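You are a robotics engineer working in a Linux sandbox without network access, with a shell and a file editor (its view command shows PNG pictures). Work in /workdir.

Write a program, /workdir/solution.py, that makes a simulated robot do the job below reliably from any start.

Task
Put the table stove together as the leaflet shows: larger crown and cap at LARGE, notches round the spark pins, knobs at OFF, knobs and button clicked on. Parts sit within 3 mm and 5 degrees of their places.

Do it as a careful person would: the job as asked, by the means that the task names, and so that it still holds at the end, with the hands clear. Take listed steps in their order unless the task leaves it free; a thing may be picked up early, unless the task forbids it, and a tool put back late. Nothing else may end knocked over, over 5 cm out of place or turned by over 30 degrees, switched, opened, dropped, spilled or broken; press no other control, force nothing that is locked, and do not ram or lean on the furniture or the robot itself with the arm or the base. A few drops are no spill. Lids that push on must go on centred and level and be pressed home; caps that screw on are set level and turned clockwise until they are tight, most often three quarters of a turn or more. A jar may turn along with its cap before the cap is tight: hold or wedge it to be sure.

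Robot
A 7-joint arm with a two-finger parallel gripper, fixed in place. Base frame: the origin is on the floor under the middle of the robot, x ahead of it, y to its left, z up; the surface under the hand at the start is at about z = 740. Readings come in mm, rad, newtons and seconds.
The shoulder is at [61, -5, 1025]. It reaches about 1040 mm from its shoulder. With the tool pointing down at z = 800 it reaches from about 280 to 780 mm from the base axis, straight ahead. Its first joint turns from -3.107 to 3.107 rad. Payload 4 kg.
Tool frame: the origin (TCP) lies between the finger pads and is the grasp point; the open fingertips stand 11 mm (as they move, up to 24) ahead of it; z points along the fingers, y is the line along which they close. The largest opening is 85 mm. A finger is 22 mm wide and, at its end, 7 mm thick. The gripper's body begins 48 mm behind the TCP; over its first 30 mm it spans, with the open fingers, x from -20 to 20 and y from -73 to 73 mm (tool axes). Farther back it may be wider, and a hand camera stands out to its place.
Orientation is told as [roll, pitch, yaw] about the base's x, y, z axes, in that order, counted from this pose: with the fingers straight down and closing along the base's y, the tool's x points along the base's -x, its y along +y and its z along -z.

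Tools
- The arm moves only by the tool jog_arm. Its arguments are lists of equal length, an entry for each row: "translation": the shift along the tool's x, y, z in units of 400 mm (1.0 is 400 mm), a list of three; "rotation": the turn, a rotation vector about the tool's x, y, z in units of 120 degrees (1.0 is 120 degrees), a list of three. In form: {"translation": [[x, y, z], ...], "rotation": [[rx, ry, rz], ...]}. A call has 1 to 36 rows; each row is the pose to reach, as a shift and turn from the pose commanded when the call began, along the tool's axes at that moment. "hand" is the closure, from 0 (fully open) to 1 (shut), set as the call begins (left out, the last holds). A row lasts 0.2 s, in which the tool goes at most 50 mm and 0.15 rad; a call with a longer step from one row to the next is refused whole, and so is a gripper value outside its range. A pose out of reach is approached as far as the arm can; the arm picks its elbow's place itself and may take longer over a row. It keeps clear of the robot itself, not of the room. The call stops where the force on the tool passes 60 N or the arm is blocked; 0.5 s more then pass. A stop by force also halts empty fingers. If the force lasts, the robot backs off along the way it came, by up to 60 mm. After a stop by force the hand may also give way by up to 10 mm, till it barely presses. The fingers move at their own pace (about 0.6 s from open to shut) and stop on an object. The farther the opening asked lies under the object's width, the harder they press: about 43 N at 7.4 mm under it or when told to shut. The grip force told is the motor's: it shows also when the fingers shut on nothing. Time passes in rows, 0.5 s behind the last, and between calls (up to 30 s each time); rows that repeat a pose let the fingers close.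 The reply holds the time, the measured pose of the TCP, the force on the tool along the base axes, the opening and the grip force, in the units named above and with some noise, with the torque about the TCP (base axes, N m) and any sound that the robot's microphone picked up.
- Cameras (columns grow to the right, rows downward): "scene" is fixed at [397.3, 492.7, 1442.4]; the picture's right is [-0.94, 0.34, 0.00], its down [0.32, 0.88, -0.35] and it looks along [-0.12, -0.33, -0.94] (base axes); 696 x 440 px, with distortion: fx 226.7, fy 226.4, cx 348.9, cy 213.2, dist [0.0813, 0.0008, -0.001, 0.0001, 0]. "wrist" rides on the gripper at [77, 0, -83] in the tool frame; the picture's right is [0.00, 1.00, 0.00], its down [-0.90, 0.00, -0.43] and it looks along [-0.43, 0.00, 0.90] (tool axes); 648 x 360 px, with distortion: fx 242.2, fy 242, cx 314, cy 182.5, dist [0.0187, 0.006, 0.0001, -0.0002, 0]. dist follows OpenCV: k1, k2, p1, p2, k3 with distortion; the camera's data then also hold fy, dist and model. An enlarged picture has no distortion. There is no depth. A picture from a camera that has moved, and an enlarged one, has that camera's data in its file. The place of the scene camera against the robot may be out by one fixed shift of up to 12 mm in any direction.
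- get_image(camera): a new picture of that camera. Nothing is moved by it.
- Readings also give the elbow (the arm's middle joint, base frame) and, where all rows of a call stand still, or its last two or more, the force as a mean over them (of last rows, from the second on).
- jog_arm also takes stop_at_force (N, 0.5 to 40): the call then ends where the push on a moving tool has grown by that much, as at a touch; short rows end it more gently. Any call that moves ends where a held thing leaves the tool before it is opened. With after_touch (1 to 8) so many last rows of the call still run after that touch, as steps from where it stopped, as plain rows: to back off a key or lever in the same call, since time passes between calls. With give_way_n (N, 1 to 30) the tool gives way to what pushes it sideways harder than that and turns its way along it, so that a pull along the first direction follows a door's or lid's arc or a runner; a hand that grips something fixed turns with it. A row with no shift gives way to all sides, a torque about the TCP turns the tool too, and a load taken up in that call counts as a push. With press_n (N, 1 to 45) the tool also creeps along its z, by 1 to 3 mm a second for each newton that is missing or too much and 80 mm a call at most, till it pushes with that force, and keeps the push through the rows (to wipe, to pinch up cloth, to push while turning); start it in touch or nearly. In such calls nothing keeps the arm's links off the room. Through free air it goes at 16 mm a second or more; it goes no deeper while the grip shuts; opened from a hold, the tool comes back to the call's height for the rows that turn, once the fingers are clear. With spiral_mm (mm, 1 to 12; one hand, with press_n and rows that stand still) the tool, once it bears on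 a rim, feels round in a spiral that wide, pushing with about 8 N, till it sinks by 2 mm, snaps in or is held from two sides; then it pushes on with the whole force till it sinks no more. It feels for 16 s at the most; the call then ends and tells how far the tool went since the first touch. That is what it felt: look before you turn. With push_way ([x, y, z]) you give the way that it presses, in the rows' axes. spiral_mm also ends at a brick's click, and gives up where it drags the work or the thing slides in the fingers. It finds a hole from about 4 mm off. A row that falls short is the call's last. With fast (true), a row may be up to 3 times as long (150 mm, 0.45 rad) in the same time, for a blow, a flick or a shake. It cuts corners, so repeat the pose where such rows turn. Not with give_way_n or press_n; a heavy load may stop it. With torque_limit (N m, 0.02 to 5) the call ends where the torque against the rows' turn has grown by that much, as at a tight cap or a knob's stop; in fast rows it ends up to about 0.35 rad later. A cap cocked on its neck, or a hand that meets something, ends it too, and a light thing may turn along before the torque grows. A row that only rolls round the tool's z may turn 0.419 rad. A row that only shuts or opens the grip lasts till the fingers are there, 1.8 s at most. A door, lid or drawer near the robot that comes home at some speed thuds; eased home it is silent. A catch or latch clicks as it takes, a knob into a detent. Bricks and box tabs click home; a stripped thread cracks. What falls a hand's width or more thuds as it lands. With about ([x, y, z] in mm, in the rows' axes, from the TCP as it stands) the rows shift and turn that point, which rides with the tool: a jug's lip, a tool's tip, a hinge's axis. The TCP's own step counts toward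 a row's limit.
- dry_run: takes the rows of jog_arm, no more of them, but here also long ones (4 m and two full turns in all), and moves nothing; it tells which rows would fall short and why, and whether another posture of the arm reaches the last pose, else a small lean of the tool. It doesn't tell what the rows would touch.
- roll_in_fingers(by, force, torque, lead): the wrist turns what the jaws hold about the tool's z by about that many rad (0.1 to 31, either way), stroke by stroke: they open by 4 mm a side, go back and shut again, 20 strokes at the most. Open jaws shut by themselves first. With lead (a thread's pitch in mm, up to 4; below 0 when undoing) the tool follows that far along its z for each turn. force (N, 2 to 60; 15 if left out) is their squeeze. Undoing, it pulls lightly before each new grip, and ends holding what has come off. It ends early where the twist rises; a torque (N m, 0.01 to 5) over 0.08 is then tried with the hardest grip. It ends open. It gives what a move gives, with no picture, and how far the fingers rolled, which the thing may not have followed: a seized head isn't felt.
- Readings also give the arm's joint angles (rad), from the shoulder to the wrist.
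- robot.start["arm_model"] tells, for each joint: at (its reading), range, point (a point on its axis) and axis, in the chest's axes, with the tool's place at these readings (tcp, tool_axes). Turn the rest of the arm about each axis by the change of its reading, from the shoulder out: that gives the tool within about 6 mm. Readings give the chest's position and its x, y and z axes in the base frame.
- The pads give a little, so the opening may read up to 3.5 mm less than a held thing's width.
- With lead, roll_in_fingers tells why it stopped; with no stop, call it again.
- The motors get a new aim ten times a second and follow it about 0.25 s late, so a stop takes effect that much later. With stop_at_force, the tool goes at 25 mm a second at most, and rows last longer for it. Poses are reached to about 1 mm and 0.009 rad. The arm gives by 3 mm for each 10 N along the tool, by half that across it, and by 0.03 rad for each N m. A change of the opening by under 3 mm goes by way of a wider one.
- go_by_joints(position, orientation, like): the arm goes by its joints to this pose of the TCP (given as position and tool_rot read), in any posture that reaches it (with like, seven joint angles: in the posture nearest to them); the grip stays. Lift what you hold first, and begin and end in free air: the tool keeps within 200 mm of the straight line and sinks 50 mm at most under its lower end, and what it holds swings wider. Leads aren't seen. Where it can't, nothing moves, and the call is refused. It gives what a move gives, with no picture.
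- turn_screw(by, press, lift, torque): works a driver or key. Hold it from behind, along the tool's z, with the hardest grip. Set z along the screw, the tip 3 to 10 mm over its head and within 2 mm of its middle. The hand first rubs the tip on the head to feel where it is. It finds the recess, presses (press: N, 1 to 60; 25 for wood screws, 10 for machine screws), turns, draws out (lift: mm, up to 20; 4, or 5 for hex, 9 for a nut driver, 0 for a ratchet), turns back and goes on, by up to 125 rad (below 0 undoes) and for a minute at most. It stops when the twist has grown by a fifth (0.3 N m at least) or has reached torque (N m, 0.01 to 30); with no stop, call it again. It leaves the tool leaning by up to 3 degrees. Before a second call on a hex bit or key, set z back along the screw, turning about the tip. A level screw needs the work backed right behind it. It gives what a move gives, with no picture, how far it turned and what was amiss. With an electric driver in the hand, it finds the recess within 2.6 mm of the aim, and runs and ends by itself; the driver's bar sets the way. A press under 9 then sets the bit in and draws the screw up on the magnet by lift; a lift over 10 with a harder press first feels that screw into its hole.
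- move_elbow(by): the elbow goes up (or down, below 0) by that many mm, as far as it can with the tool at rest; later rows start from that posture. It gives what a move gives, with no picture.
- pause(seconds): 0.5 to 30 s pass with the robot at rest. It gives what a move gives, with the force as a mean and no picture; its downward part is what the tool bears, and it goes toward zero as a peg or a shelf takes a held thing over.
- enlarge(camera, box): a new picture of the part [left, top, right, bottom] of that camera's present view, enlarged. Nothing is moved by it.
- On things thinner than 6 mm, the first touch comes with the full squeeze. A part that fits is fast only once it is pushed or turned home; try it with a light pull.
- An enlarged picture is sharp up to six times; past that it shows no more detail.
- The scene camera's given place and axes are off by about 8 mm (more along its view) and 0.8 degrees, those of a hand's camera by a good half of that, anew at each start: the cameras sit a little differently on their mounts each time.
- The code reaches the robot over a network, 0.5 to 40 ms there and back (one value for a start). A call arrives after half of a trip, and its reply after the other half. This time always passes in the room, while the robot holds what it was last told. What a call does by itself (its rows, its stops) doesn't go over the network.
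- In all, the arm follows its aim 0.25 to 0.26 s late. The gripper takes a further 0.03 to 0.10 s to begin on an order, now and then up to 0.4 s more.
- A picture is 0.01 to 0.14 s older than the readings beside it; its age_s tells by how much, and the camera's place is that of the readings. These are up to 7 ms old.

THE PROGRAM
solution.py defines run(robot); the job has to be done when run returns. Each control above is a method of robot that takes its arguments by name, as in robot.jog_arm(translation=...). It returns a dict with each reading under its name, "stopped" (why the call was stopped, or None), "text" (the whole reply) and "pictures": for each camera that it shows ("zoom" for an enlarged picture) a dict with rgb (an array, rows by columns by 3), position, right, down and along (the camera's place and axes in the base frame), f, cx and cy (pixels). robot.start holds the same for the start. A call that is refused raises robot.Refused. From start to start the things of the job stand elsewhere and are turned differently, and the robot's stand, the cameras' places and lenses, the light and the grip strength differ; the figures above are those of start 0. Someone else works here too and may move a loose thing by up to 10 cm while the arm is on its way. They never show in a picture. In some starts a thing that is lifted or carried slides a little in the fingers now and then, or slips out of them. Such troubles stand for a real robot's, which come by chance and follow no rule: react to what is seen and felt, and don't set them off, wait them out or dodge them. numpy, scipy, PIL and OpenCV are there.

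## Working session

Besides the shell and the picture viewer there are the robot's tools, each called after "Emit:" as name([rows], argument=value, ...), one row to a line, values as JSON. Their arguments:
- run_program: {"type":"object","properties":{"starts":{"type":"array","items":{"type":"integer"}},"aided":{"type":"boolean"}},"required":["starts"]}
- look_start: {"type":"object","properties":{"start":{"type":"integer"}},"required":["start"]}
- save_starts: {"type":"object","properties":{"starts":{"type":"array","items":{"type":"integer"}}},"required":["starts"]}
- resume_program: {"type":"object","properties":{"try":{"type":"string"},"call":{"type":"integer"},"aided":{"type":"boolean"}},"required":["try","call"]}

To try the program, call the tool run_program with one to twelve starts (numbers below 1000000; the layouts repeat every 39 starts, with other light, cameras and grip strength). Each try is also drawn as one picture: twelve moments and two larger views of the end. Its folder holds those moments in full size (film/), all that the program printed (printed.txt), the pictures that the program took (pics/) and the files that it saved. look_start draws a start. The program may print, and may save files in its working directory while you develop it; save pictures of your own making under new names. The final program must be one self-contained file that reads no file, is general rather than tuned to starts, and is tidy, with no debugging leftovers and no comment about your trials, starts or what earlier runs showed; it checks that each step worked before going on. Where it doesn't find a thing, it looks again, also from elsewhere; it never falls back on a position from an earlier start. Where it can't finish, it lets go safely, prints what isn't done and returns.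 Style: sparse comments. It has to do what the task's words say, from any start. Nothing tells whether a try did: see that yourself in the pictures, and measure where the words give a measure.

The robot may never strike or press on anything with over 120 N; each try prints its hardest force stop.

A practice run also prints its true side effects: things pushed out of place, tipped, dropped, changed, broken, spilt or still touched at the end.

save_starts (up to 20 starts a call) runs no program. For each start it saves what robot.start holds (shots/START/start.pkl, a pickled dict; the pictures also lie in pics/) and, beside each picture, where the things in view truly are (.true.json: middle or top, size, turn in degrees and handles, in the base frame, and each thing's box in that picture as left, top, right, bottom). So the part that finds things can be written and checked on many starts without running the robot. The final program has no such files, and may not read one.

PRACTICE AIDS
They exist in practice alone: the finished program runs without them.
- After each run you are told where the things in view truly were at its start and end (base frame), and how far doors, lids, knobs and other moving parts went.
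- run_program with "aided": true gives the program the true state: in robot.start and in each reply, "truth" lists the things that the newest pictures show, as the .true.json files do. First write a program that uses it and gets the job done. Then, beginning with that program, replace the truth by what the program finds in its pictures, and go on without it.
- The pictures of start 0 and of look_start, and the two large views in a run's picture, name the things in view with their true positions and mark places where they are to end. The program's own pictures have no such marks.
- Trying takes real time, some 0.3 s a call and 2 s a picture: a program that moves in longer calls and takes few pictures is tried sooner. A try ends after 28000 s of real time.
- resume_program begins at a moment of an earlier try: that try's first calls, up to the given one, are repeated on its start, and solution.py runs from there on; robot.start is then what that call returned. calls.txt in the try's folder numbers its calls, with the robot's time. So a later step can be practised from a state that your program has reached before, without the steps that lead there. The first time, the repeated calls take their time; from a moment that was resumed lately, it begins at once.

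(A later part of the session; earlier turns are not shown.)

```bash
cd /workdir && cat src/d_parts.py
```

```text
# ---------------------------------------------------------------- the parts

def lathe(*profile, count=72):
    return np.concatenate([circle(radius, z, count) for radius, z in profile])


def quarters(points):
    return [carry(turn(z=k * math.pi / 2), points) for k in range(4)]


def polar(radii, degrees, z):
    return np.array([[r * math.cos(a), r * math.sin(a), z] for r in radii for a in np.radians(degrees)])


def joined(lines):
    return tuple(np.concatenate([line[k] for line in lines]) for k in (0, 1)) + (lines[0][2],)


def turned_line(line, angle):
    return carry(turn(z=angle), line[0]), carry(turn(z=angle), line[1]), line[2]


class Part:
    """A part at a pose: one that was seen there, or the seat where one belongs."""

    def __init__(self, kind, pose, score=0.0, views=()):
        self.kind, self.pose, self.score, self.views = kind, pose, score, list(views)

    @property
    def place(self):
        return self.pose[:3, 3]

    @property
    def middle(self):
        return carry(self.pose, [0, 0, self.kind.height / 2])

    def apart(self, pose):
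        return length((self.pose - pose)[:2, 3])

    @property
    def toppled(self):
        return self.shape is not self.kind.shape

    @property
    def shape(self):
        return self.kind.shape_at(self.pose)

    def corners(self):
        return carry(self.pose, self.shape.corners)

    def top(self):
        return shift(*self.middle[:2], self.corners()[:, 2].max())

    def blocks(self):
        return [Block(self.top(), self.kind.radius, 0)] if self.toppled else self.kind.blocks(self.pose)


class Hold:
    """A way to grip a part: the tool in the part's frame, with a point of the part between the pads.

    On the pads, that point is in the middle of their ends, or so far aside and behind them.
    Where the fingers cannot follow the part into its seat, they let go of it that short of it.
    """

    def __init__(self, width, point, facing=0.0, tilt=0.0, roll=0.0, cost=0.0, short=0.0, on_pad=(0.0, 0.0)):
        self.width, self.cost, self.short = width, cost + 12 * abs(tilt), short
        self.axes = shift(*point) @ turn(z=facing)
        self.tool = self.axes @ DOWN @ turn(y=tilt) @ turn(x=roll) @ shift(-on_pad[0], 0, on_pad[1] - fingertip(width))
        self.release = self


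def holds_across(width, low, facings, tilts, lowest=1.5, cost=0.0):
    """Holds through a part's axis, with the tips that low and their corners no lower than lowest."""
    return [Hold(width, (0, 0, max(low, lowest + 11 * abs(math.sin(tilt)))), facing, tilt, cost=cost)
            for facing in facings for tilt in tilts]


def righting_holds(width, waist, shape):
    """Holds from the side or from below, each with a slant of the hand at which the part is let go.

    The part then leans by the difference, and tips onto its underside if that is small enough.
    """
    holds = []
    for tilt, slant in itertools.product(np.arange(-3.0, 3.2, 0.14), (1.15, 0.9, 0.6, -0.6)):
        leaning = abs(tilt - slant)
        if tilt * slant > 0 and abs(tilt) > 0.4:
            height = -carry(turn(y=tilt - slant), shape.corners - [0, 0, waist])[:, 2].min()
            for on_pad, cost in (((0, 7), 0), ((0, 3), 4), ((7, 3), 8), ((-7, 3), 8), ((8, 1), 14), ((-8, 1), 14)):
                cost += 120 * max(0, leaning - 0.4)
                holds.append(Hold(width, (0, 0, waist), 0, tilt, cost=cost, on_pad=on_pad))
                holds[-1].release = Hold(width, (0, 0, height), 0, slant, on_pad=on_pad)
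    return holds


ALL_ROUND = np.radians(np.arange(0, 360, 10))
TOPPLED = 0.95          # a part that leans more is set upright before it is fitted
LEANS = [turn(*axis) for angle, count in ((0, 1), (0.33, 6), (0.72, 10), (1.2, 16), (1.57, 18), (1.95, 16),
                                          (2.35, 12), (2.75, 6), (math.pi, 1)) for axis in circle(angle, 0, count)]
TILTS = (0.0, 0.15, -0.15, 0.3, -0.3, 0.45, -0.45, 0.6, -0.6, 0.75)


class Kind:
    """A kind of part. Its outlines find it from afar, its shape measures it from near."""
    period = 0.0            # the turn after which it looks the same; 0 if round
    contrast = 1.6          # how much lighter than its dark points its light points are at least
    plain = 0.45            # the least score of a fit in its seat
    grain = 1.5
    clicks = False
    covered = False         # whether another part goes on top of it
    perch = 0.0             # how high over the tray it is kept
    sway = 0.01             # how far it may roll between the fingers
    swing = 0.08            # how far it may swing between them, where its looks can tell
    toppled = None          # its shape on its side or upside down
    spins = (0.0,)          # the turns about its axis that change that shape

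    def shape_at(self, pose):
        return self.toppled if self.toppled and lean(pose) > TOPPLED else self.shape

    def faces(self):
        """What shows best of it in its seat."""
        return [self.shape]

    def turns(self):
        return np.arange(0, 6.28, self.period) if self.period else ALL_ROUND

    def blocks(self, pose):
        return [Block(pose, self.radius, self.height)]

    def tone(self, view, pose):
        return view.brightness(carry(pose, self.light)) / view.brightness(carry(pose, self.dark))

    def turned_as_seen(self, view, pose):
        return pose

    def matches(self, view, middle, half, count, outlines, angles):
        """Poses near the middle, at its height, where the view shows something like one of the outlines."""
        plan = Plan(view, middle, half, self.grain, self.shape.colour)
        field = plan.gradient()

        def match(points, across, sign):
            directions = across[:, 0] + 1j * across[:, 1]
            if sign:
                return plan.match(field, points, directions * sign)
            return plan.match(field ** 2 / (np.abs(field) + 1e-6), points, directions ** 2)

        return [pose for line in outlines
                for pose in plan.poses([match(*turned_line(line, angle)) for angle in angles], angles, 0.25, count)]

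    def guesses(self, view, middle, half, count):
        level = self.outlines[0][0][0, 2]
        angles = np.arange(0, self.period, 0.06) if 0 < self.period < math.pi else [0.0]
        return [raised(pose, -level) for pose in self.matches(view, middle + [0, 0, level], half, count, self.outlines, angles)]

    def hints(self, view, middle, half):
        """The places at the middle's height in a wide view that are worth a closer look."""
        fits = [self.recognise([view], guess) for guess in self.guesses(view, middle + [0, 0, self.perch], half, 5)]
        return [Part(self, fit.pose, fit.score) for fit in fits if fit.score > 0.55 and fit.sight > 0.7]

    def stray_hints(self, view, middle, half):
        """The same for a part that may lean, or lie on the stove or on other parts."""
        fits = [Fit(self.rough, guess, [view], [4, 4, 6, 0.15, 0.15, 0.06])
                for level in (0, 15, 30, 52, 64, 76) for guess in self.guesses(view, middle + [0, 0, level], half, 3)]
        return [Part(self, fit.pose, fit.score) for fit in fits if fit.score > 0.35 and fit.sight > 0.6]

    def toppled_hints(self, view, middle, half):
        """The same for a part on its side or on its edge."""
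        profiles = []
        for angle in (1.57, 2.0, 2.4):
            body = carry(turn(y=angle), self.toppled.solids[0] - [0, 0, self.height / 2])
            points, outward, _ = outline(body, 2 * body[:, :2], 100)
            profiles.append((points, np.c_[outward, 0 * outward[:, 0]], self.toppled.sign))
        poses = self.matches(view, middle + [0, 0, self.radius], half, 4, profiles, ALL_ROUND)
        fits = [self.likeliest([view], self.toppled, self.lying(), pose, 2) for pose in poses]
        ...

    def refine(self, views, guess):
        """The fit of the shape close to the guess, with its score 0 if it looks wrong."""
        if lean(guess) < TOPPLED:
            guess = self.turned_as_seen(views[0], guess)
        shape = self.shape_at(guess)
        fit = Fit(shape, guess, views, [1, 1, 2, 0.05, 0.05, 0.05], 1.5)
        if fit.sight < 0.5 or shape is self.shape and not self.tone(views[0], fit.pose) >= self.contrast:
            fit.score = 0.0
        return fit

    def recognise(self, views, guess):
        fit = Fit(self.rough, guess, views, [4, 4, 1.5, 0.03, 0.03, 0.06])
        return self.refine(views, fit.pose) if fit.score > 0.3 else fit

    def recognise_stray(self, views, guess):
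        """Tries the guess as it is, then the likeliest of the ways in which the part may lean or lie."""
        middle = shift(*carry(guess, [0, 0, self.height / 2]))
        fits = [self.refine(views, guess)]
        leaning = [tilt for tilt in LEANS if lean(tilt) < TOPPLED]
        lying = [tilt @ turn(z=spin) for tilt in LEANS[len(leaning):] for spin in self.spins if self.toppled]
        for shape, tilts in ((self.rough, leaning), (self.toppled, lying)):
            poses = [middle @ turn(z=heading(guess)) @ tilt @ shift(z=-self.height / 2) for tilt in tilts]
            for _, pose in sorted((shape.aligned(views, pose) for pose in poses), key=lambda entry: -entry[0])[:17]:
                for search in np.clip(self.radius / np.array([7, 14, 28]), 2, 6):
                    pose = Fit(shape, pose, views, [search, search, 8, 0.15, 0.15, 0.15], search).pose
                fits.append(self.refine(views, pose))
        return plainest(fits, 0.03)


class Pan(Kind):
    name, radius, height, sway, plain, covered = 'drip pan', 57.0, 14.0, 0.1, 0.35, True
    shape = rough = Shape([lathe((54.6, 0.4), (56.8, 13.5))], colour=BLACK, bore=(28.7, 3.0))
    outlines = [ring_line(56.9, 13, 1, 96)]
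    dark, light = lathe((37, 2), (46, 2), count=12), lathe((8, 0), (18, 0), count=8)
    holds = [Hold(5, (0, 52.9 * side, 6 + 6 * abs(tilt)), 0, tilt, -0.19 * side)
             for side in (1, -1) for tilt in TILTS[:7]]

    def blocks(self, pose):
        return [Block(pose, 57, 13.7, wall=6), Block(pose, 54, 3)]


class Crown(Kind):
    period, height, contrast, covered = 2 * math.pi, 20.0, 1.15, True
    SLOTS = np.arange(30, 331, 15)

    def __init__(self, size, radius):
        self.name, self.radius = f'{size} crown', radius
        sides = [straight_line((radius - 3.3, 0.75 * s, 20), (radius - 0.5, 0.75 * s, 20), (0, s, 0), 3) for s in (1, -1)]
        slots = sides + [straight_line((radius - 4, -0.3, 20), (radius - 4, 0.3, 20), (-1, 0, 0), 1)]
        recess = ring_line(17, 20, 1, 24)
        self.outlines = [joined([ring_line(radius, 20, sign, 64), (recess[0], -recess[1])]) for sign in (-1, 0)]
        self.rough = Shape(lines=[ring_line(radius, 20, 0, 64), ring_line(16, 20, 0, 32)])
        self.shape = Shape(lines=[joined([turned_line(line, a) for a in np.radians(self.SLOTS) for line in slots]),
                                  ring_line(radius, 20, 0, 72, gap=0.3), ring_line(16.5, 20, 0, 36)])
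        self.toppled = Shape([lathe((radius, 8), (radius, 20)), lathe((radius - 15.5, 0), (radius - 14.3, 1.2), (radius - 14.3, 8))],
                             self.rough.lines, sign=0, under=[ring_line(radius, 8, 0, 48, gap=0.3), ring_line(radius - 15.5, 0, 0, 96)])
        self.righting = righting_holds(2 * radius - 1.5, 14, self.toppled)
        self.dark, self.light = polar([radius - 2], self.SLOTS, 20), polar([radius - 2], self.SLOTS + 7.5, 20)
        facings = [facing for facing in ALL_ROUND if abs(math.cos(facing)) > 0.6]
        self.holds = (holds_across(2 * radius - 1.5, 9.5, facings, TILTS, 3)
                      + holds_across(2 * radius - 1.5, 13.5, facings, TILTS[:3], 12, cost=6))

    def hints(self, view, middle, half):
        fits = [Fit(self.rough, guess, [view], [4, 4, 1.5, 0.03, 0.03, 0], 4) for guess in self.guesses(view, middle, half, 3)]
        return [Part(self, fit.pose, 0.8 * fit.score) for fit in fits if fit.score > 0.6 and fit.sight > 0.7]

    def turned_as_seen(self, view, pose):
        pixels = view.project(carry(pose, polar(self.radius - np.arange(1.2, 3.3), np.arange(360), 20)))
        ring = np.log(view.pick(view.grey, pixels).reshape(-1, 360).mean(0) + 10)
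        slot = np.minimum(np.roll(ring, 6), np.roll(ring, -6)) - ring
        slot = np.clip(slot, 0, np.percentile(slot, 85))
        votes = sum(np.roll(slot, -angle) for angle in self.SLOTS)
        return pose @ turn(z=math.radians(np.argmax(votes + np.roll(votes, 1) + np.roll(votes, -1))))


class Cap(Kind):
    height, plain = 11.2, 0.25
    SPIGOT = Shape(lines=[ring_line(14, 0, 0)])

    def __init__(self, size, radius):
        self.name, self.radius = f'{size} cap', radius
        self.shape = self.rough = Shape([lathe((radius, 4.5), (radius, 10.2), (radius - 1, 11.2))], colour=BLACK)
        self.toppled = Shape(self.shape.solids + [lathe((14, 0), (14, 4.5))], colour=BLACK, under=self.SPIGOT.lines)
        self.righting = righting_holds(2 * radius - 0.6, 7.5, self.toppled)
        self.outlines = [ring_line(radius, 9, sign, 64) for sign in (1, 0)]
        self.dark, self.light = lathe((8, 11), (20, 11), count=12), circle(radius + 9, 8, 24)
        self.holds = holds_across(2 * radius - 0.6, 4.5, [0], TILTS[:7], 2.5)

    def faces(self):
        return [Shape(lines=[ring_line(self.radius - 1, self.height, 0, 72)]), self.shape]

    def turned_as_seen(self, view, pose):
        """Upside down, its outline is the same, but the spigot shows."""
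        flipped = pose @ shift(z=15.7) @ turn(x=math.pi)
        spigot = Fit(self.SPIGOT, flipped, [view], [0.5, 0.5, 0, 0, 0, 0], 2)
        return flipped if spigot.score > 0.4 else pose

    def tone(self, view, pose):
        """Over a black drip pan, it is compared with the plate around that."""
        plate = view.brightness(carry(pose, circle(70, -15, 24)))
        return np.fmax(super().tone(view, pose), plate / view.brightness(carry(pose, self.dark)))


class Support(Kind):
    name, radius, height, period, grain, sway = 'pan support', 120.0, 46.1, math.pi / 2, 2.5, 0.03
    shape = rough = Shape(quarters(box((77.3, 84.7), (-84, 84), (14.6, 23.1)))
                          + quarters(box((37.5, 84.5), (-2.7, 2.7), (38.8, 46.1)))
                          + quarters(box((77.3, 84.5), (-2.7, 2.7), (23.1, 38.8)))
                          + quarters(lathe((4.7, 0), (4.7, 15), count=12) + [81, 81, 0]), colour=BLACK)
    outlines = [joined([turned_line(straight_line((81 + 5 * s, -75, 19), (81 + 5 * s, 75, 19), (s, 0, 0), 30), a)
                        for s in (1, -1) for a in np.arange(4) * math.pi / 2])]
    dark = np.concatenate(quarters(box((81,), (-60, -30, 30, 60), (19,))))
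    light = np.concatenate(quarters(box((64, 98), (-45, 45), (19,))))
    holds = [Hold(48, (0, 61 * side, 31.5), 0, tilt, cost=20 * abs(tilt), short=5 + 9 * abs(tilt))
             for side in (1, -1) for tilt in TILTS[:9]]

    def blocks(self, pose):
        return [Block(pose, 85.5, 23.1, 4, 8.5)] + [Block(pose @ turn(z=angle) @ shift(61), (23.5, 3), 46.1)
                                                    for angle in self.turns()]


class Bezel(Kind):
    name, radius, height, contrast, perch, covered = 'knob bezel', 20.3, 4.8, 0.0, 7.0, True
    outlines = [joined([ring_line(20.25, 4.8, 0, 72), ring_line(7.3, 4.8, 0, 32)])]
    shape = rough = Shape(lines=[ring_line(20.25, 4.8, 0, 96), ring_line(7.55, 4.8, 0, 36)])
    dark = light = circle(14, 4.8, 8)
    holds = ([Hold(40.5, (0, 0, -0.4), 0, tilt, short=1 + 11 * abs(tilt)) for tilt in TILTS[:3]]
             + holds_across(40.5, 0.4, [0], TILTS[:3], 0.4, cost=10))


class Knob(Kind):
    name, radius, height, period, clicks = 'knob', 16.5, 25.0, 2 * math.pi, True
    rough = Shape([lathe((16.5, 0), (16.5, 13.4), (15.5, 14.4))], colour=BLACK)
    FIN = np.r_[box((-15.1, 15.1), (-3, 3), (14, 23.2)), box((-14, 14), (-4.2, 4.2), (14, 23.5)),
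                box((-13.7, 13.7), (-3, 3), (25,))]
    POINTER = joined([straight_line((3.6, 1.35 * s, 25.2), (14, 1.35 * s, 25.2), (0, -s, 0), 20) for s in (1, -1)]
                     + [straight_line((x, -1, 25.2), (x, 1, 25.2), (s, 0, 0), 4) for x, s in ((2.95, 1), (14.6, -1))])
    shape = Shape(rough.solids + [FIN], [POINTER], BLACK)
    toppled = Shape(shape.solids, colour=BLACK, under=[ring_line(3.6, 0, 0, 24)])
    spins, righting = np.arange(4) * math.pi / 4, righting_holds(32.2, 7, toppled)
    outlines = [ring_line(16.5, 12, 1, 48)]
    dark, light = polar([10], range(60, 301, 30), 14), polar(range(5, 14, 2), [0], 25)
    holds = (holds_across(8.5, 15.5, [0, math.pi], TILTS[:5], 15.3)
             + holds_across(32.2, 5, ALL_ROUND, TILTS, 3, cost=15))

    def faces(self):
        return [Shape(lines=[self.POINTER])]

    def guesses(self, view, middle, half, count):
        """Also the poses that put the pointer on a white stroke with black beside and behind it."""
        plan = Plan(view, middle + [0, 0, self.height], half, self.grain)
        tones, angles = np.log(plan.grey + 15), np.arange(24) * math.pi / 12
        strokes = [box(range(5, 14, 2), (y,), (0,)) for y in (0, 4, -4)] + [box(range(-12, 0, 2), (-2, 2), (0,))]
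        scores = []
        for angle in angles:
            white, *black = (plan.match(tones, carry(turn(z=angle), points), np.ones(len(points))) for points in strokes)
            scores.append((white - np.max(black, 0)) * plan.clear)
        marks = [raised(pose, -self.height) for pose in plan.poses(scores, angles, 0.35, count)]
        return super().guesses(view, middle, half, count) + marks

    def turned_as_seen(self, view, pose):
        def tones(degrees):
            points = polar(range(5, 14, 2), np.arange(0, 360, 2) + degrees, 25)
            return view.pick(view.grey, view.project(carry(pose, points))).reshape(-1, 180)
        mark = np.median(tones(0) - np.maximum(tones(25), tones(-25)), 0)
        return pose @ turn(z=math.radians(2 * np.argmax(sum(np.roll(mark, k) for k in range(-3, 4)))))


class Button(Kind):
    name, radius, height, contrast, clicks, swing = 'spark button', 9.0, 13.6, 1.9, True, 0.0
    shape = rough = Shape([lathe((9, 0), (9, 12.3), (7.7, 13.6))], colour=RED)
    toppled = Shape(shape.solids, colour=RED, under=[ring_line(3.2, 0, 0, 24)])
    righting = righting_holds(18, 6.5, toppled)
    outlines = [ring_line(9, 10, 1, 32)]
    holds = holds_across(18, 3, [0], TILTS) + [Hold(18, (x, 0, 3 + 9 * abs(tilt)), 0, tilt, cost=5)
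                                               for x in (-5, 5) for tilt in TILTS[:7]]

    def turned_as_seen(self, view, pose):
        """Upside down, its outline is the same, but the socket shows."""
        def redness(radius):
            return np.median(view.pick(view.rgb, view.project(carry(pose, circle(radius, self.height, 16))))[:, 0]) + 10.0

        flipped = pose @ shift(z=self.height) @ turn(x=math.pi)
        return flipped if redness(1.8) < 0.7 * redness(6.3) else pose

    def tone(self, view, pose):
        colours = view.pick(view.rgb, view.project(carry(pose, lathe((4, 13.6), (8.2, 12), count=12)))) + 10.0
        return np.percentile(colours[:, 0] / colours[:, 1:].max(1), 70)


PAN, SUPPORT, BEZEL, KNOB, BUTTON = Pan(), Support(), Bezel(), Knob(), Button()
CROWNS = {'large': Crown('large', 29.0), 'small': Crown('small', 25.0)}
CAPS = {'large': Cap('large', 30.0), 'small': Cap('small', 26.0)}
KINDS = [PAN, *CROWNS.values(), *CAPS.values(), SUPPORT, BEZEL, KNOB, BUTTON]
```

```bash
cd /workdir && cat src/c_stove.py src/e_world.py
```

```text
# ---------------------------------------------------------------- the stove

STOVE_HEIGHT = 54.6
FOOT_RINGS = box((-191, -29, 29, 191), (-61, 101), (0,))
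RING = Shape([np.r_[circle(9.5, 0), circle(9.5, 4)]])
BURNER_X, BURNER_Y, CONTROL_Y = 110.0, 20.0, -107.0


def ring_places(view, middle):
    """Where the view shows something like the black rings for the supports' feet."""
    plan = Plan(view, middle + [0, 0, 2], 520)
    outer, inner = circle(10, 0), circle(5.5, 0)
    outward = np.exp(1j * np.arctan2(outer[:, 1], outer[:, 0]))
    field = plan.gradient()
    score = np.minimum(plan.match(field, outer, outward), plan.match(field, inner, -outward))
    return np.array([pose[:3, 3] - [0, 0, 2] for pose in plan.poses([score], [0], 0.45, 24)]).reshape(-1, 3)


def stove_from_rings(places):
    """The stove's pose that explains most places, at least five, and these places by their rings."""
    best, most = (None, []), 4.0
    for a, b in itertools.permutations(places, 2):
        for i, j in itertools.combinations(FOOT_RINGS, 2):
            scale = length(b - a) / length(j - i)
            if length(j - i) < 100 or abs(scale - 1) > 0.08:
                continue
            facing = math.atan2(*(b - a)[1::-1]) - math.atan2(*(j - i)[1::-1])
            pose = shift(*(a + b) / 2) @ turn(z=facing) @ shift(*-scale * (i + j) / 2)
            misses = np.linalg.norm(carry(pose, scale * FOOT_RINGS)[:, None] - places, axis=2)
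            count = np.sum((misses.min(1) < 8) * (1 - misses.min(1) / 100))
            if count > most and pose[:2, 1] @ (pose[:2, 3] - SHOULDER[:2]) > 0:
                pairs = [(ring, places[row.argmin()]) for ring, row in zip(FOOT_RINGS, misses) if row.min() < 8]
                best, most = (pose, pairs), count
    return best


def ring_sightings(view, pairs):
    """For each ring that shows near its place: the view, its middle on the stove and its pixel."""
    fits = [(ring, Fit(RING, shift(*place), [view], [4, 4, 0, 0, 0, 0], 3.5)) for ring, place in pairs]
    return [(view, ring + [0, 0, 2], view.project(carry(fit.pose, [0, 0, 2])))
            for ring, fit in fits if fit.score > 0.85 and fit.sight > 0.95]


def calibrate(views, stove):
    """The camera's mounting error and the stove's pose from the rings in the views, or None."""
    def placed(x):
        return stove @ shift(*x[6:9]) @ turn(z=x[9])

    def misses(x):
        mount, pose = step(x), placed(x)
        return np.concatenate([view.project(carry(pose, point), view.given @ mount) - pixel
                               for view, point, pixel in sightings])

    x = np.zeros(10)
    matches = [stove_from_rings(ring_places(view, stove[:3, 3]))[1] for view in views]
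    for _ in range(2):
        sightings = [entry for view, pairs in zip(views, matches) for entry in ring_sightings(view, pairs)]
        if len(sightings) < 18:
            return None
        x = least_squares(misses, x, loss='soft_l1', f_scale=0.3, x_scale=[1] * 3 + [0.003] * 3 + [1] * 3 + [0.003]).x
        for view in views:
            view.remount(x[:6])
        matches = [list(zip(FOOT_RINGS, carry(placed(x), FOOT_RINGS)))] * len(views)
    return (x[:6], placed(x)) if np.median(np.abs(misses(x))) < 0.3 else None


def large_side(views, stove):
    """The side of the stove, -1 or 1, on which the burner has the wider bore."""
    def fit(side, radius):
        burner = stove @ shift(side * BURNER_X, BURNER_Y)
        return Fit(Shape(lines=[ring_line(radius, 16, 0)]), burner, views, [0.3, 0.3, 0, 0, 0, 0], 1.0).score
    return max((-1, 1), key=lambda side: fit(side, 15.5) + fit(-side, 11.5))


# ---------------------------------------------------------------- the table and what stands on it

TRAY_FLOOR, TRAY_RIM = 3.7, 11.0
TABLE_EDGE = 200.0      # the table surely goes this far in front of a tray's middle
TRAY_EDGE = joined([straight_line((150 * s, -150, 9), (150 * s, 150, 9), (s, 0, 0), 12) for s in (1, -1)]
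                   + [straight_line((-125, 175 * s, 9), (125, 175 * s, 9), (0, s, 0), 12) for s in (1, -1)])
LEAFLET_EDGE = joined([straight_line((210 * s, -96, 0), (210 * s, y, z), (s, 0, 0), 10)
                       for s in (1, -1) for y, z in ((38, 265), (50, 0))]
                      + [straight_line((-210, -96, 0), (210, -96, 0), (0, -1, 0), 16)])


def find_sheet(views, frame, edge, around, within):
    """The pose of a pale tray or leaflet, by its edge against the wood. Searches x, y and turn."""
    points, outward, _ = edge
    colours = [cv2.GaussianBlur(np.log(view.rgb + np.float32(12)), (0, 0), 0.8) for view in views]
    best, within = np.array(around, float), np.array(within, float)
    for pace, band in ((7.0, 8.0), (2.0, 3.5), (0.7, 2.0)):
        paces = np.array([pace, pace, pace / 250])
        ticks = [b + np.arange(-w, w + 1e-6, p) for b, w, p in zip(best, within, paces)]
        places = box(ticks[0], ticks[1], [0])
        scores = np.zeros((len(ticks[2]), len(places)))
        for row, angle in zip(scores, ticks[2]):
            sides = carry(turn(z=angle), np.stack([points + band * outward, points - band * outward]))
            for view, colour in zip(views, colours):
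                pixels = view.project(carry(frame, sides[:, None] + places[:, None]))
                brown = view.pick(colour[..., 0] - colour[..., 2], pixels)
                row += (np.clip(brown[0] - brown[1], -0.4, 0.4) * view.sees(pixels).all(0)).sum(1)
        k, i = np.unravel_index(scores.argmax(), scores.shape)
        best, within = np.r_[places[i, :2], ticks[2][k]], 1.5 * paces
    return frame @ shift(*best[:2]) @ turn(z=best[2]) if scores.max() > 4 else None


def seats_on(stove, side):
    """The seats in the leaflet's order; side is that of the large burner."""
    pairs = (('large', side), ('small', -side))

    def at(x, y, z, facing=0.0):
        return stove @ shift(x, y, z) @ turn(z=facing)

    seats = [Part(PAN, at(x * BURNER_X, BURNER_Y, 0)) for _, x in pairs]
    seats += [Part(CROWNS[size], at(x * BURNER_X, BURNER_Y, 8.3, -math.pi / 2)) for size, x in pairs]
    seats += [Part(CAPS[size], at(x * BURNER_X, BURNER_Y, 24)) for size, x in pairs]
    seats += [Part(SUPPORT, at(x * BURNER_X, BURNER_Y, 0)) for _, x in pairs]
    seats += [Part(BEZEL, at(x * BURNER_X, CONTROL_Y, 0)) for _, x in pairs]
    seats += [Part(KNOB, at(x * BURNER_X, CONTROL_Y, 5, math.pi / 2)) for _, x in pairs]
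    return seats + [Part(BUTTON, at(0, CONTROL_Y, 3))]


def turned(poses, turns=ALL_ROUND):
    return [pose @ turn(z=angle) for pose in poses for angle in turns]


class Move:
    """A part's way to one of the goals.

    Planning fills in the hold, the opening around it, and the tool where the part lies and where it goes.
    """

    def __init__(self, part, goals):
        self.part, self.goals = part, goals
        self.cost, self.hold, self.opening, self.source, self.target = math.inf, None, None, None, None


class World:
    """What is known to stand where, and how the hand gets on among it."""

    def __init__(self, stove, side):
        self.stove, self.table = stove, raised(stove, -STOVE_HEIGHT)
        self.seats = seats_on(stove, side)
        self.trays, self.leaflet = [], self.table @ shift(0, 320)
        self.loose, self.leads, self.filled = [], [], []
        self.perches, self.snags = [], []       # where bezels were kept; tool poses at which a finger met something

    def free_seats(self, kind=None):
        return [seat for seat in self.seats if kind in (None, seat.kind) and seat not in self.filled]

    def known(self, kind):
        return [part for part in self.loose if part.kind is kind]

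    def misses(self, kind):
        return len(self.known(kind)) < len(self.free_seats(kind))

    def seat_of(self, part):
        """The free seat in which the part lies true, if any."""
        for seat in self.free_seats(part.kind):
            miss = difference(seat.pose, part.pose)
            turned = part.kind.period and abs(wrap(miss[5], part.kind.period)) > 0.05
            if length(miss[:2]) < 2 and abs(miss[2]) < 2.2 and lean(part.pose) < 0.06 and not turned:
                return seat
        return None

    def on_table(self, place):
        x, y, _ = np.abs(local(self.stove, place) + [0, 10, 0])
        return x > 220 or y > 130

    def floor(self, place):
        """The height of the stove's plate, the tray or the table under the place."""
        if not self.on_table(place):
            return self.stove[2, 3]
        on_tray = any(np.all(np.abs(local(tray, place)[:2]) < (150, 175)) for tray in self.trays)
        return self.table[2, 3] + TRAY_FLOOR * on_tray

    def astray(self, part):
        """Whether the part leans, or lies on the stove or on another thing."""
        height = part.place[2] - self.floor(part.place) - part.kind.perch
        return not self.on_table(part.place) or height > 5 or lean(part.pose) > 0.12

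    def update(self, seen):
        """Takes in the parts of one view. A new one stands for an unseen one of its kind nearby."""
        for part in seen:
            if part not in self.loose:
                same = [old for old in self.known(part.kind) if old not in seen]
                stale = min(same, key=lambda old: old.apart(part.pose), default=None)
                if stale and stale.apart(part.pose) < 130:
                    self.loose.remove(stale)
                self.loose.append(part)
                if part.kind.perch and abs(part.place[2] - self.table[2, 3] - TRAY_FLOOR - part.kind.perch) < 3:
                    self.perches.append(shift(*part.place) @ turn(z=heading(self.stove)))

    def forget(self, part):
        self.loose = [other for other in self.loose if other is not part]
        self.leads = [lead for lead in self.leads if lead.kind is not part.kind or lead.apart(part.pose) > 10]

    def blocks(self, without=None):
        stove = self.stove
        blocks = [Block(self.table, 2000, 0, 0), Block(stove @ shift(0, -10), (221, 131), 0, 2),
                  Block(stove @ shift(145, 120), (8, 22), -10), Block(shift(*SHOULDER), 70, 100)]
        blocks += [Block(stove @ shift(x, CONTROL_Y), 4, 16.5) for x in (-BURNER_X, 0, BURNER_X)]
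        for x in (-BURNER_X, BURNER_X):
            burner = stove @ shift(x, BURNER_Y)
            blocks += [Block(burner, 28, 4), Block(burner, 19, 16), Block(burner @ shift(0, -24), 2.5, 26)]
        for tray in self.trays:
            blocks += [Block(tray, (151, 176), TRAY_RIM, 16, 7), Block(tray, (150, 175), TRAY_FLOOR, 16)]
        blocks += [Block(perch, (12, 20), 0, 0) for perch in self.perches]
        blocks += [Block(self.leaflet @ shift(0, y / 2), (216, 102 - y / 2), min(2 * y + 34, 270), 0)
                   for y in range(0, 134, 17)]
        return blocks + [block for part in self.loose + self.filled if part is not without for block in part.blocks()]

    def gaps(self, tools, points, without=None):
        """For each pose, the gaps between its points and each obstacle nearby."""
        tools = np.asarray(tools)
        points = points @ tools[:, :3, :3].transpose(0, 2, 1) + tools[:, None, :3, 3]
        middle = tools[:, :3, 3].mean(0)
        reach = np.linalg.norm(points[..., :2] - middle[:2], axis=2).max() + 30
        return np.array([block.gap(points).min(1) for block in self.blocks(without)
                         if block.gap(middle * [1, 1, 0]) < reach]).T

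    def costs(self, tools, width, opening, without):
        """How awkward each of the tool poses is: infinitely, if it is out of reach or meets something."""
        costs = np.full(len(tools), math.inf)
        good = [k for k, tool in enumerate(tools) if tool[2, 2] < -0.35 and reachable(tool) and reachable(raised(tool, 50))]
        if good:
            gaps = self.gaps([tools[k] for k in good], hand_points(width, opening), without)
            costs[good] = np.where(gaps < 0.5, math.inf, np.maximum(0, 10 - gaps) ** 2 / 4).sum(1)
        for k in np.flatnonzero(costs < math.inf):
            tool = tools[k]
            costs[k] += abs(posture(tool)[6]) + 12 * (1 + tool[2, 2]) + 40 * max(0, 0.35 - wrist_bend(tool))
            costs[k] += 30 * sum(length((tool - snag)[:3, 3]) < 20 and abs(tool[:3, 1] @ snag[:3, 1]) > 0.8
                                 for snag in self.snags)
        return costs

    def best_tool(self, poses, hold, opening, without=None):
        """The cost and the pose of the tool that best holds a part at one of the poses."""
        tools = [pose @ hold.tool for pose in poses]
        costs = self.costs(tools, hold.width, opening, without)
        return (costs.min(), tools[costs.argmin()]) if tools else (math.inf, None)

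    def plan(self, part, goals):
        """The best move of the part to one of the goals, or None."""
        move, kind = Move(part, goals), part.kind
        sides = turned([part.pose], ALL_ROUND if part.toppled else kind.turns())
        for hold in sorted(kind.righting if part.toppled else kind.holds, key=lambda hold: hold.cost):
            for spare, extra in ((12, 0), (7, 6)):
                cost, opening = hold.cost + extra, hold.width + spare
                if cost < move.cost:
                    here, source = self.best_tool(sides, hold, opening, part)
                    if cost + here < move.cost:
                        ends = [raised(goal, 0 if self.on_table(goal[:3, 3]) else hold.short) for goal in goals]
                        there, target = self.best_tool(ends, hold.release, opening, part)
                        if cost + here + there < move.cost:
                            move.cost, move.hold, move.opening = cost + here + there, hold, opening
                            move.source, move.target = source, target
        return move if move.hold else None

    def plan_drag(self, part):
        """A pose of the shut fingers on the part, and a shift after which it can be gripped; or None."""
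        spots = self.free_spots(part)
        rim = circle(part.kind.radius + 2, part.corners()[:, 2].min() + 4, 24) + part.middle * [1, 1, 0]
        tools = [part.top() @ Hold(0, (0, 0, 0), facing, tilt, on_pad=(-11 * np.sign(tilt), 0)).tool
                 for facing in ALL_ROUND for tilt in TILTS]
        costs = self.costs(tools, 0, 0, part)
        for distance in (20, 35, 60, 100):
            options = []
            for way in (shift(*point) for point in circle(distance, 0, 12)):
                moved = Part(part.kind, way @ part.pose)
                room = self.gaps([shift(*way[:3, 3] * t) for t in (0.5, 0.75, 1)], rim, part).min()
                if room > 0 and all(local(tray, moved.middle)[1] > -TABLE_EDGE for tray in self.trays):
                    both = costs + self.costs([way @ tool for tool in tools], 0, 0, part)
                    move = self.plan(moved, spots) if both.min() < math.inf else None
                    if move:
                        options.append((move.cost + both.min(), tools[both.argmin()], way))
            if options:
                return min(options, key=lambda option: option[0])[1:]
        return None

    def free_spots(self, part):
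        """Level poses on the trays, well within reach, with the most room around them."""
        places = np.array([carry(tray, box(range(-120, 121, 15), range(-150, 151, 15), [TRAY_FLOOR]))
                           for tray in self.trays]).reshape(-1, 3)
        radii = np.linalg.norm((places - SHOULDER)[:, :2], axis=1)
        room = np.min([block.gap(places - [0, 0, 1]) for block in self.blocks(part)
                       if block.pose[2, 3] + block.top > self.table[2, 3] + TRAY_FLOOR + 1], 0)
        spots = []
        for k in np.argsort(-room):
            if (330 < radii[k] < 640 and room[k] > 0.75 * part.kind.radius + 10
                    and all(length(places[k] - spot[:3, 3]) > 90 for spot in spots)):
                spots.append(shift(*places[k]))
        return turned(spots[:6 if part.toppled else 1])
```

```bash
cd /workdir && cat src/f_job.py
```

```text
# ---------------------------------------------------------------- finding things

TABLE_HEIGHT = 740.0
CRUISE = 66.0           # height over the stove's plate that clears everything on it
SURE, LIKELY = 0.58, 0.4    # scores of a fit in an enlarged picture


class Scout:
    """Moves about over the table and keeps the world up to date."""
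    STOVE_VIEWS = ((0, 40, 0, 0.1), (-130, 20, 1.57, 0), (-100, 20, 1.57, 0.6), (-110, 50, 0, -0.3),
                   (110, 50, 0, 0.45), (100, 20, -1.57, 0.6), (130, 20, -1.57, 0))
    TABLE_VIEWS = ((420, 130), (400, -120), (0, -170), (-400, -120), (-420, 130))

    def __init__(self, arm):
        self.arm, self.eye = arm, Eye(arm)
        self.world = None

    def find_stove(self):
        """Finds the stove, calibrates the camera on it and returns the views."""
        for distance, bearing in itertools.product((380, 460), (0.45, 0.0, 0.9, -0.5)):
            middle = SHOULDER * [1, 1, 0] + carry(turn(z=bearing), [470, 0, TABLE_HEIGHT + STOVE_HEIGHT])
            self.arm.settle(next(self.eye.viewpoints(middle, distance)))
            stove = stove_from_rings(ring_places(self.eye.picture(), middle))[0]
            if stove is None:
                continue
            views = []
            for x, y, facing, slant in self.STOVE_VIEWS:
                for tool in self.eye.viewpoints(carry(stove, [x, y, 0]), 280, heading(stove) + math.pi / 2 + facing, slant):
                    self.arm.sweep([tool])
                    views.append(self.eye.picture())
                    break
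            found = calibrate(views, stove)
            if found:
                self.eye.mount, stove = found
                self.world = World(stove, large_side(views, stove))
                return views
        raise Stuck('the stove was not found')

    def get_bearings(self):
        stove_views, views = self.find_stove(), []
        world = self.world
        for x, y in self.TABLE_VIEWS:
            self.look_at(carry(world.table, [x, y, 0]), 350)
            views.append(self.eye.picture())
            self.scan(views[-1])
        trays = [find_sheet(views, world.table, TRAY_EDGE, (x, 0, 0), (63, 84, 0.112)) for x in (-400, 400)]
        world.trays = [tray for tray in trays if tray is not None]
        leaflet = find_sheet(stove_views + views, world.table, LEAFLET_EDGE, (0, 320, 0), (140, 98, 0.196))
        if leaflet is not None:
            world.leaflet = leaflet

    def travel(self, goal, cargo=None):
        """Goes to the goal over everything, and round the front of the leaflet if need be."""
        stove = self.world.stove
        points = hand_points(self.arm.opening, self.arm.opening)
        if cargo is not None:
            points = np.r_[points, cargo]

        def aloft(tool):
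            return raised(tool, max(0, stove[2, 3] + CRUISE - carry(tool, points)[:, 2].min()))

        def in_front(tool):
            return shift(*-stove[:3, 1] * max(0, local(stove, tool[:3, 3])[1] - 20)) @ tool

        up, down = aloft(self.arm.aim), aloft(goal)
        rows = [row for row in self.arm.route([up, down]) if row[2, 3] > min(up[2, 3], down[2, 3]) - 1]
        detour = [in_front(up), in_front(down)] if self.world.gaps(rows, points).min() < 15 else []
        self.arm.sweep([up, *detour, down, goal])

    def untwist(self):
        """Brings the empty arm back into its usual posture, high over the stove."""
        arm = self.arm
        home = next(self.eye.viewpoints(carry(self.world.stove, [0, -40, 0]), 380))
        arm.line(within_reach(raised(arm.aim, max(0, home[2, 3] - arm.aim[2, 3]))))
        arm.follow(arm.route([home]))
        arm.settle(home)

    def look_at(self, target, distance, slant=0.0, aside=0.0):
        if self.arm.twisted():
            self.untwist()
        hand = hand_points(self.arm.opening, self.arm.opening)
        for extra, more in itertools.product((0, 60), (0, 0.6, -0.6, 1.2, -1.2)):
            for tool in self.eye.viewpoints(target, distance + extra, azimuth(target) + aside + more, slant):
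                if self.world.gaps([tool], hand).min() > 25:
                    self.travel(tool)
                    return
        raise Trouble('there is no room to look')

    def examine(self, part):
        """What an enlarged picture shows of this kind at the part's place."""
        views = [self.eye.picture(part.corners())]
        fit = part.kind.recognise(views, part.pose)
        return Part(part.kind, fit.pose, fit.score, views)

    def study(self, part):
        """The stray part that pictures from three sides show near this one, or None."""
        kind, views = part.kind, []
        for slant, aside in ((0, 0), (-0.45, 1.1), (-0.45, -1.1)):
            self.look_at(part.place, 200 + kind.radius, slant, aside)
            views.append(self.eye.picture(part.corners(), 25))
        fit = kind.recognise_stray(views, part.pose)
        return Part(kind, fit.pose, fit.score, views) if fit.score > kind.plain + 0.15 else None

    def scan(self, view):
        """Takes in the parts that the view shows lying level on the table."""
        world = self.world
        middle = np.r_[view.eye[:2], world.table[2, 3] + 2.5]
        hints = [hint for kind in KINDS if world.free_seats(kind) for hint in kind.hints(view, middle, 300)
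                 if world.on_table(hint.place)]
        seen = []
        for hint in sorted(hints, key=lambda hint: -hint.score):
            known = [part for part in world.known(hint.kind) if part.apart(hint.pose) < 8]
            if known:
                seen += known
            elif not any(part.apart(hint.pose) < 0.6 * part.kind.radius for part in seen if part.kind is not SUPPORT):
                found = self.examine(hint)
                if found.score > SURE:
                    seen.append(found)
                elif found.score > LIKELY:
                    world.leads.append(found)
        world.update(seen)

    def find_stray(self, kind, view, place):
        """Takes in and returns a part of this kind near the place, however it lies."""
        world = self.world
        hints = [seat for seat in world.free_seats(kind) if length((seat.place - place)[:2]) < 150]
        hints += sorted(kind.stray_hints(view, np.r_[place[:2], world.table[2, 3] + 3], 220), key=lambda hint: -hint.score)
        done, leads = [part for part in world.loose + world.filled if part.kind is kind], []
        for hint in hints:
            if (len(leads) < 5 and hint.place[2] > world.floor(hint.place) - 12
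                    and not any(view.covers(part.middle, hint.middle, 0.4 * kind.radius) for part in done)):
                done.append(hint)
                fit = kind.recognise_stray([self.eye.picture(hint.corners(), 25)], hint.pose)
                leads.append(Part(kind, fit.pose, fit.score))
        for lead in sorted(leads, key=lambda lead: -lead.score):
            found = self.study(lead) if lead.score > kind.plain else None
            if found and all(part.apart(found.pose) > 5 for part in world.loose + world.filled if part.kind is kind):
                world.loose.append(found)
                return found
        return None

    def search(self, kind, place, aside=0.0):
        """Takes in what lies around the place; if one of this kind is still missing, returns any stray one."""
        self.look_at(np.r_[place[:2], self.world.floor(place)], 310, aside=aside)
        view = self.eye.picture()
        self.scan(view)
        return self.find_stray(kind, view, place) if self.world.misses(kind) else None

    def sight(self, part):
        """The part as a fresh, close look shows it, or None if it is no longer there."""
        world = self.world
        if world.astray(part):
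            found = self.study(part)
        else:
            self.look_at(part.place, 200 + part.kind.radius)
            found = self.examine(part)
            if found.score < SURE:
                found = self.study(found) if found.score > LIKELY else None
        world.forget(part)
        if found:
            world.loose.append(found)
        return found

    def locate(self, seat):
        """A loose part for the seat, just seen. One that lies astray may be in the way, and comes first."""
        world, kind = self.world, seat.kind
        places = [seat.place] + [carry(world.table, [x, y, 0]) for x, y in self.TABLE_VIEWS + ((-110, 20), (110, 20))]
        searches = itertools.product((0.0, 0.8, -0.8), places)
        for _ in range(3 * len(places)):
            parts = world.known(kind) or [lead for lead in world.leads if lead.kind is kind]
            if parts:
                part = min(parts, key=lambda part: (not world.astray(part), part.apart(seat.pose)))
                found = self.sight(part) or self.search(kind, part.place)
                world.forget(part)
            else:
                aside, place = next(searches)
                found = self.search(kind, place, aside)
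            if found:
                return found
        raise Stuck(f'no {kind.name} was found')
```

```bash
cd /workdir && cat src/g_fit.py
```

```text
# ---------------------------------------------------------------- handling

HOVER = 34.0
SQUEEZE = 13.0          # an opening this far under a part's width gives the hardest grip
ATTEMPTS = 10


class Load:
    """A part in the fingers: its pose in the tool frame, and that pose as the camera saw it."""

    def __init__(self, move, in_tool):
        self.move, self.kind, self.shape, self.width = move, move.part.kind, move.part.shape, move.hold.width
        self.axes = np.linalg.inv(move.hold.tool @ in_tool) @ move.hold.axes
        self.goal = move.target @ np.linalg.inv(move.source) @ move.part.pose
        self.in_tool, self.seen, self.swell = in_tool, in_tool, None

    @property
    def tool(self):
        return np.linalg.inv(self.in_tool)

    def corners(self):
        return carry(self.in_tool, self.shape.corners)

    def fit(self, view, guess, slack, search):
        fit = Fit(self.shape, view.tool @ guess, [view], slack, search, self.swell, self.axes)
        fit.in_tool = np.linalg.inv(view.tool) @ fit.pose
        return fit

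    def refit(self, view, lifted=True):
        """The part's pose after it may have slid down, turned or swung between the pads."""
        sway, swing, spin = self.kind.sway, self.kind.swing, 0.05 * bool(self.kind.period)
        fits = [self.fit(view, self.seen, [3, 0.3, 3, sway, angle, spin], 4) for angle in (0, swing)]
        fits.append(self.fit(view, self.seen, [1, 0.3, 1, 0.01, 0, spin / 2], 1.5))
        if lifted and max(fit.score for fit in fits) < 0.5:
            fits += [self.fit(view, np.linalg.inv(view.tool) @ raised(view.tool @ self.seen, -drop),
                              [4, 0.3, 4, sway, 2 * swing, spin], 7) for drop in (0, 5, 10)]
        return plainest([fit for fit in fits if fit.sight >= 0.6 * fits[2].sight])


class Fitter:
    """Takes the parts one by one and seats them."""

    def __init__(self, robot):
        self.arm = Arm(robot)
        self.scout = Scout(self.arm)
        self.eye = self.scout.eye
        self.load = None

    @property
    def world(self):
        return self.scout.world

    def rise(self, height):
        self.arm.line(within_reach(raised(self.arm.aim, height)), pace=15)

    def holding(self):
        return self.load is not None and self.arm.opening > self.load.width - 3

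    def check_grip(self):
        if not self.holding():
            raise Trouble(f'the {self.load.kind.name} slipped out of the fingers')

    def clicked(self):
        return [sound for sound in self.arm.sounds if sound in ('snap', 'pop')][-1:] == ['snap']

    def view_load(self, load):
        return self.eye.picture(carry(self.arm.pose, load.corners()), 6)

    def measure(self, part):
        """Measures the part from one more place. Where it seems to rest level, it is taken to."""
        kind, view = part.kind, self.eye.picture(part.corners())
        spin = 0.05 * bool(kind.period)
        free = Fit(part.shape, part.pose, [*part.views, view], [2, 2, 4, 0.05, 0.05, spin], 2.5)
        fits = [free if part.toppled else Fit(kind.shape, free.pose, [view], [1, 1, 0, 0, 0, spin], 1.5)]
        for rest in {self.world.floor(part.place) + perch for perch in (0, kind.perch)}:
            if abs(free.pose[2, 3] - rest) < 3 and lean(free.pose) < 2.5 / kind.radius:
                level = shift(*free.pose[:2, 3], rest) @ turn(z=heading(free.pose))
                fits.insert(0, Fit(kind.shape, level, [view], [2, 2, 0.2, 0, 0, spin], 2))
        fit = plainest(fits, 0.15)
        if fit.score < kind.plain:
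            raise Trouble(f'the {kind.name} has moved')
        part.pose = fit.pose

    def approach(self, move):
        """Goes over the part and returns the move, planned anew if the part lies otherwise than it seemed."""
        part = move.part
        for _ in range(3):
            seemed = part.pose
            self.arm.grip(move.opening)
            self.scout.travel(raised(move.source, 50))
            self.measure(part)
            if size(difference(seemed, part.pose)) < 4.5:
                move.source = part.pose @ np.linalg.inv(seemed) @ move.source
                return move
            move = self.world.plan(part, move.goals)
            if move is None:
                break
        raise Trouble(f'the {part.kind.name} does not lie as it seemed')

    def pick(self, move):
        move = self.approach(move)
        arm, part, kind = self.arm, move.part, move.part.kind
        arm.line(raised(move.source, 45), rest=1)
        arm.line(move.source, pace=5, stop_at_force=4)
        if arm.pose[2, 3] > move.source[2, 3] + 2.5:
            self.world.snags.append(move.source)
            raise Trouble(f'something is in the way at the {kind.name}')
        arm.grip(move.hold.width - SQUEEZE)
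        load = Load(move, np.linalg.inv(arm.pose) @ part.pose)
        view = self.view_load(load)
        fit = load.fit(view, load.in_tool, [0.5, 2, 0.3, kind.sway, 0.005, 0.05 * bool(kind.period)], 3)
        if abs(arm.opening - load.width) > 2.5 or fit.score < kind.plain - 0.1:
            arm.grip(move.opening)
            raise Trouble(f'the {kind.name} is not between the fingers')
        load.in_tool, load.seen, load.swell = fit.in_tool, fit.in_tool, fit.swell
        load.seen = load.refit(view, lifted=False).in_tool
        self.load = load
        self.world.forget(part)

    def check_load(self):
        """Measures the load anew. It has slid if it is neither as it looked nor as it was taken."""
        self.check_grip()
        load = self.load
        fit = load.refit(self.view_load(load))
        change = min((difference(before, fit.in_tool) for before in (load.seen, load.in_tool)), key=size)
        if fit.score > 0.35 and size(change) > 1:
            load.in_tool, load.seen = load.in_tool @ step(change), fit.in_tool

    def bring(self, goal):
        """Carries the load over the goal and lowers it till it touches."""
        arm, load = self.arm, self.load
        self.rise(30)
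        self.check_grip()
        self.scout.travel(raised(goal @ load.tool, HOVER), load.corners())
        self.check_load()
        tool = goal @ load.tool
        arm.line(raised(tool, HOVER - 4), rest=1)
        arm.line(raised(tool, min(0, load.move.hold.short - 2.5)), pace=3, stop_at_force=6)
        self.check_grip()

    def work_home(self, goal):
        """Presses and rubs the load into its seat; returns whether it got there."""
        arm, load = self.arm, self.load

        def proud():
            return (arm.pose @ load.in_tool)[2, 3] - goal[2, 3]

        if proud() > 1.5:
            self.check_load()
        if 1.5 < proud() < 4:
            arm.press(8)
        if 2.2 < proud() < 12:
            arm.press(12, rows=4, spiral_mm=3)
        if load.kind.clicks and proud() < 4:
            for force in (14, 22, 32):
                arm.press(force)
                if self.clicked():
                    break
        arm.ease_off()
        return proud() < 3 and (self.clicked() or not load.kind.clicks)

    def let_go(self):
        self.arm.grip(self.load.move.opening)
        self.load = None
        self.rise(45)

    def is_seated(self, seat):
        """Whether a picture shows a part sitting true in the seat."""
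        kind, view = seat.kind, self.eye.picture(seat.corners())
        fits = (Fit(face, seat.pose, [view], [1.5, 1.5, 0, 0, 0, 0.1 * bool(kind.period)], 3) for face in kind.faces())
        return any(fit.score > kind.plain and kind.tone(view, fit.pose) >= 0.8 * kind.contrast
                   and length(fit.change[:2]) < 2.8 and abs(fit.change[5]) < 0.06 for fit in fits)

    def put_down(self, goal):
        self.bring(goal)
        self.world.loose.append(Part(self.load.kind, self.arm.pose @ self.load.in_tool))
        self.let_go()

    def set_aside(self):
        """Puts the load down where there is room, or else where it came from."""
        world, load = self.world, self.load
        spots = world.free_spots(Part(load.kind, self.arm.pose @ load.in_tool))
        cost, tool = world.best_tool([raised(spot, 2) for spot in spots], load, load.move.opening)
        self.put_down((tool if cost < math.inf else load.move.source) @ load.in_tool)

    def make_way(self, part, most):
        """Moves the part to a free spot if that costs less than most; returns whether it did."""
        move = self.world.plan(part, self.world.free_spots(part))
        if move is None or move.cost >= most:
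            return False
        self.pick(move)
        self.put_down(self.load.goal)
        return True

    def drag(self, part):
        """Draws the part along under the shut fingers to where it can be gripped."""
        arm = self.arm
        self.world.forget(part)
        found = self.world.plan_drag(part)
        self.world.loose.append(part)
        if found is None:
            raise Trouble(f'the {part.kind.name} cannot be gripped where it lies')
        tool, way = found
        arm.grip(0)
        self.scout.travel(raised(tool, 25))
        if arm.line(raised(tool, -4), pace=3, stop_at_force=3):
            raise Trouble(f'the {part.kind.name} has moved')
        arm.press(5, rows=15, way=way[:3, 3])
        part.pose = way @ part.pose
        self.rise(30)

    def free(self, part):
        """Moves one of the neighbours that may keep the fingers from the part, or else the part."""
        others = [other for other in self.world.loose if other is not part
                  and part.apart(other.pose) < part.kind.radius + other.kind.radius + 25]
        for other in sorted(others, key=lambda other: part.apart(other.pose) - other.kind.radius):
            other = self.scout.sight(other)
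            if other is None or self.make_way(other, math.inf):
                return
        self.drag(part)

    def fill(self, seat):
        """Seats a part, or does what has to be done before it can be."""
        world, kind = self.world, seat.kind
        part = self.scout.locate(seat)
        home = world.seat_of(part)
        if home and not kind.clicks:
            world.forget(part)
            world.filled.append(home)
            return
        move = None if part.toppled else world.plan(part, turned([seat.pose], kind.turns()))
        cost = move.cost if move else math.inf
        if cost > 45 and self.make_way(part, cost - 25):
            return
        if move is None:
            self.free(part)
            return
        self.pick(move)
        goal = self.load.goal
        for _ in range(3):
            self.arm.sounds.clear()
            self.bring(goal)
            if self.work_home(goal):
                break
        else:
            raise Trouble(f'the {kind.name} does not go home')
        self.let_go()
        if not self.is_seated(seat) or kind.clicks and not self.clicked():
            raise Trouble(f'the {kind.name} does not sit right')
        world.filled.append(seat)

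    def recover(self, kind):
        """Frees the hand after a trouble, or else looks at what has changed under it."""
        if self.holding():
            self.set_aside()
            if not self.world.filled:
                self.scout.get_bearings()       # the bare stove may have been moved
            return
        lost, self.load = self.load, None
        self.rise(20)
        self.scout.search(lost.kind if lost else kind, self.arm.pose[:3, 3])

    def fill_next(self):
        """Keeps at it till one more seat is filled."""
        done, troubled = len(self.world.filled), False
        kind = self.world.free_seats()[0].kind
        for _ in range(ATTEMPTS):
            try:
                if troubled:
                    self.recover(kind)
                troubled = False
                self.fill(self.world.free_seats()[0])
            except Trouble as trouble:
                print(f'Trying again: {trouble}.')
                troubled = True
            if len(self.world.filled) > done:
                return
        raise Stuck(f'the {kind.name} could not be seated')

    def assemble(self):
        while self.world.free_seats():
            self.fill_next()

    def inspect(self):
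        """Looks once more at the parts that lie on top, and notes the seats that are not right."""
        for seat in list(self.world.filled):
            if not seat.kind.covered:
                self.scout.look_at(seat.place, 200 + seat.kind.radius)
                if not self.is_seated(seat):
                    self.world.filled.remove(seat)

    def step_back(self):
        self.scout.look_at(self.world.stove[:3, 3], 350)

    def work(self):
        for stage in (self.scout.get_bearings, self.assemble, self.inspect, self.assemble, self.step_back):
            try:
                stage()
            except Trouble as trouble:
                print(f'Trying again: {trouble}.')
                self.rise(50)
                stage()

    def withdraw(self):
        """Puts down what is held and lifts the hand clear."""
        if self.holding():
            try:
                self.set_aside()
            except (Trouble, self.arm.robot.Refused):
                self.arm.line(raised(self.arm.aim, -200), pace=5, stop_at_force=5)
                self.let_go()
        self.rise(100)


def run(robot):
    fitter = Fitter(robot)
    try:
        fitter.work()
        print('The stove is put together.')
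    except (Stuck, Trouble, robot.Refused) as reason:
        fitter.withdraw()
        left = [seat.kind.name for seat in fitter.world.free_seats()] if fitter.world else ['all parts']
        print(f'Stopped: {reason}. Not in place: {", ".join(left) or "nothing"}.')
```

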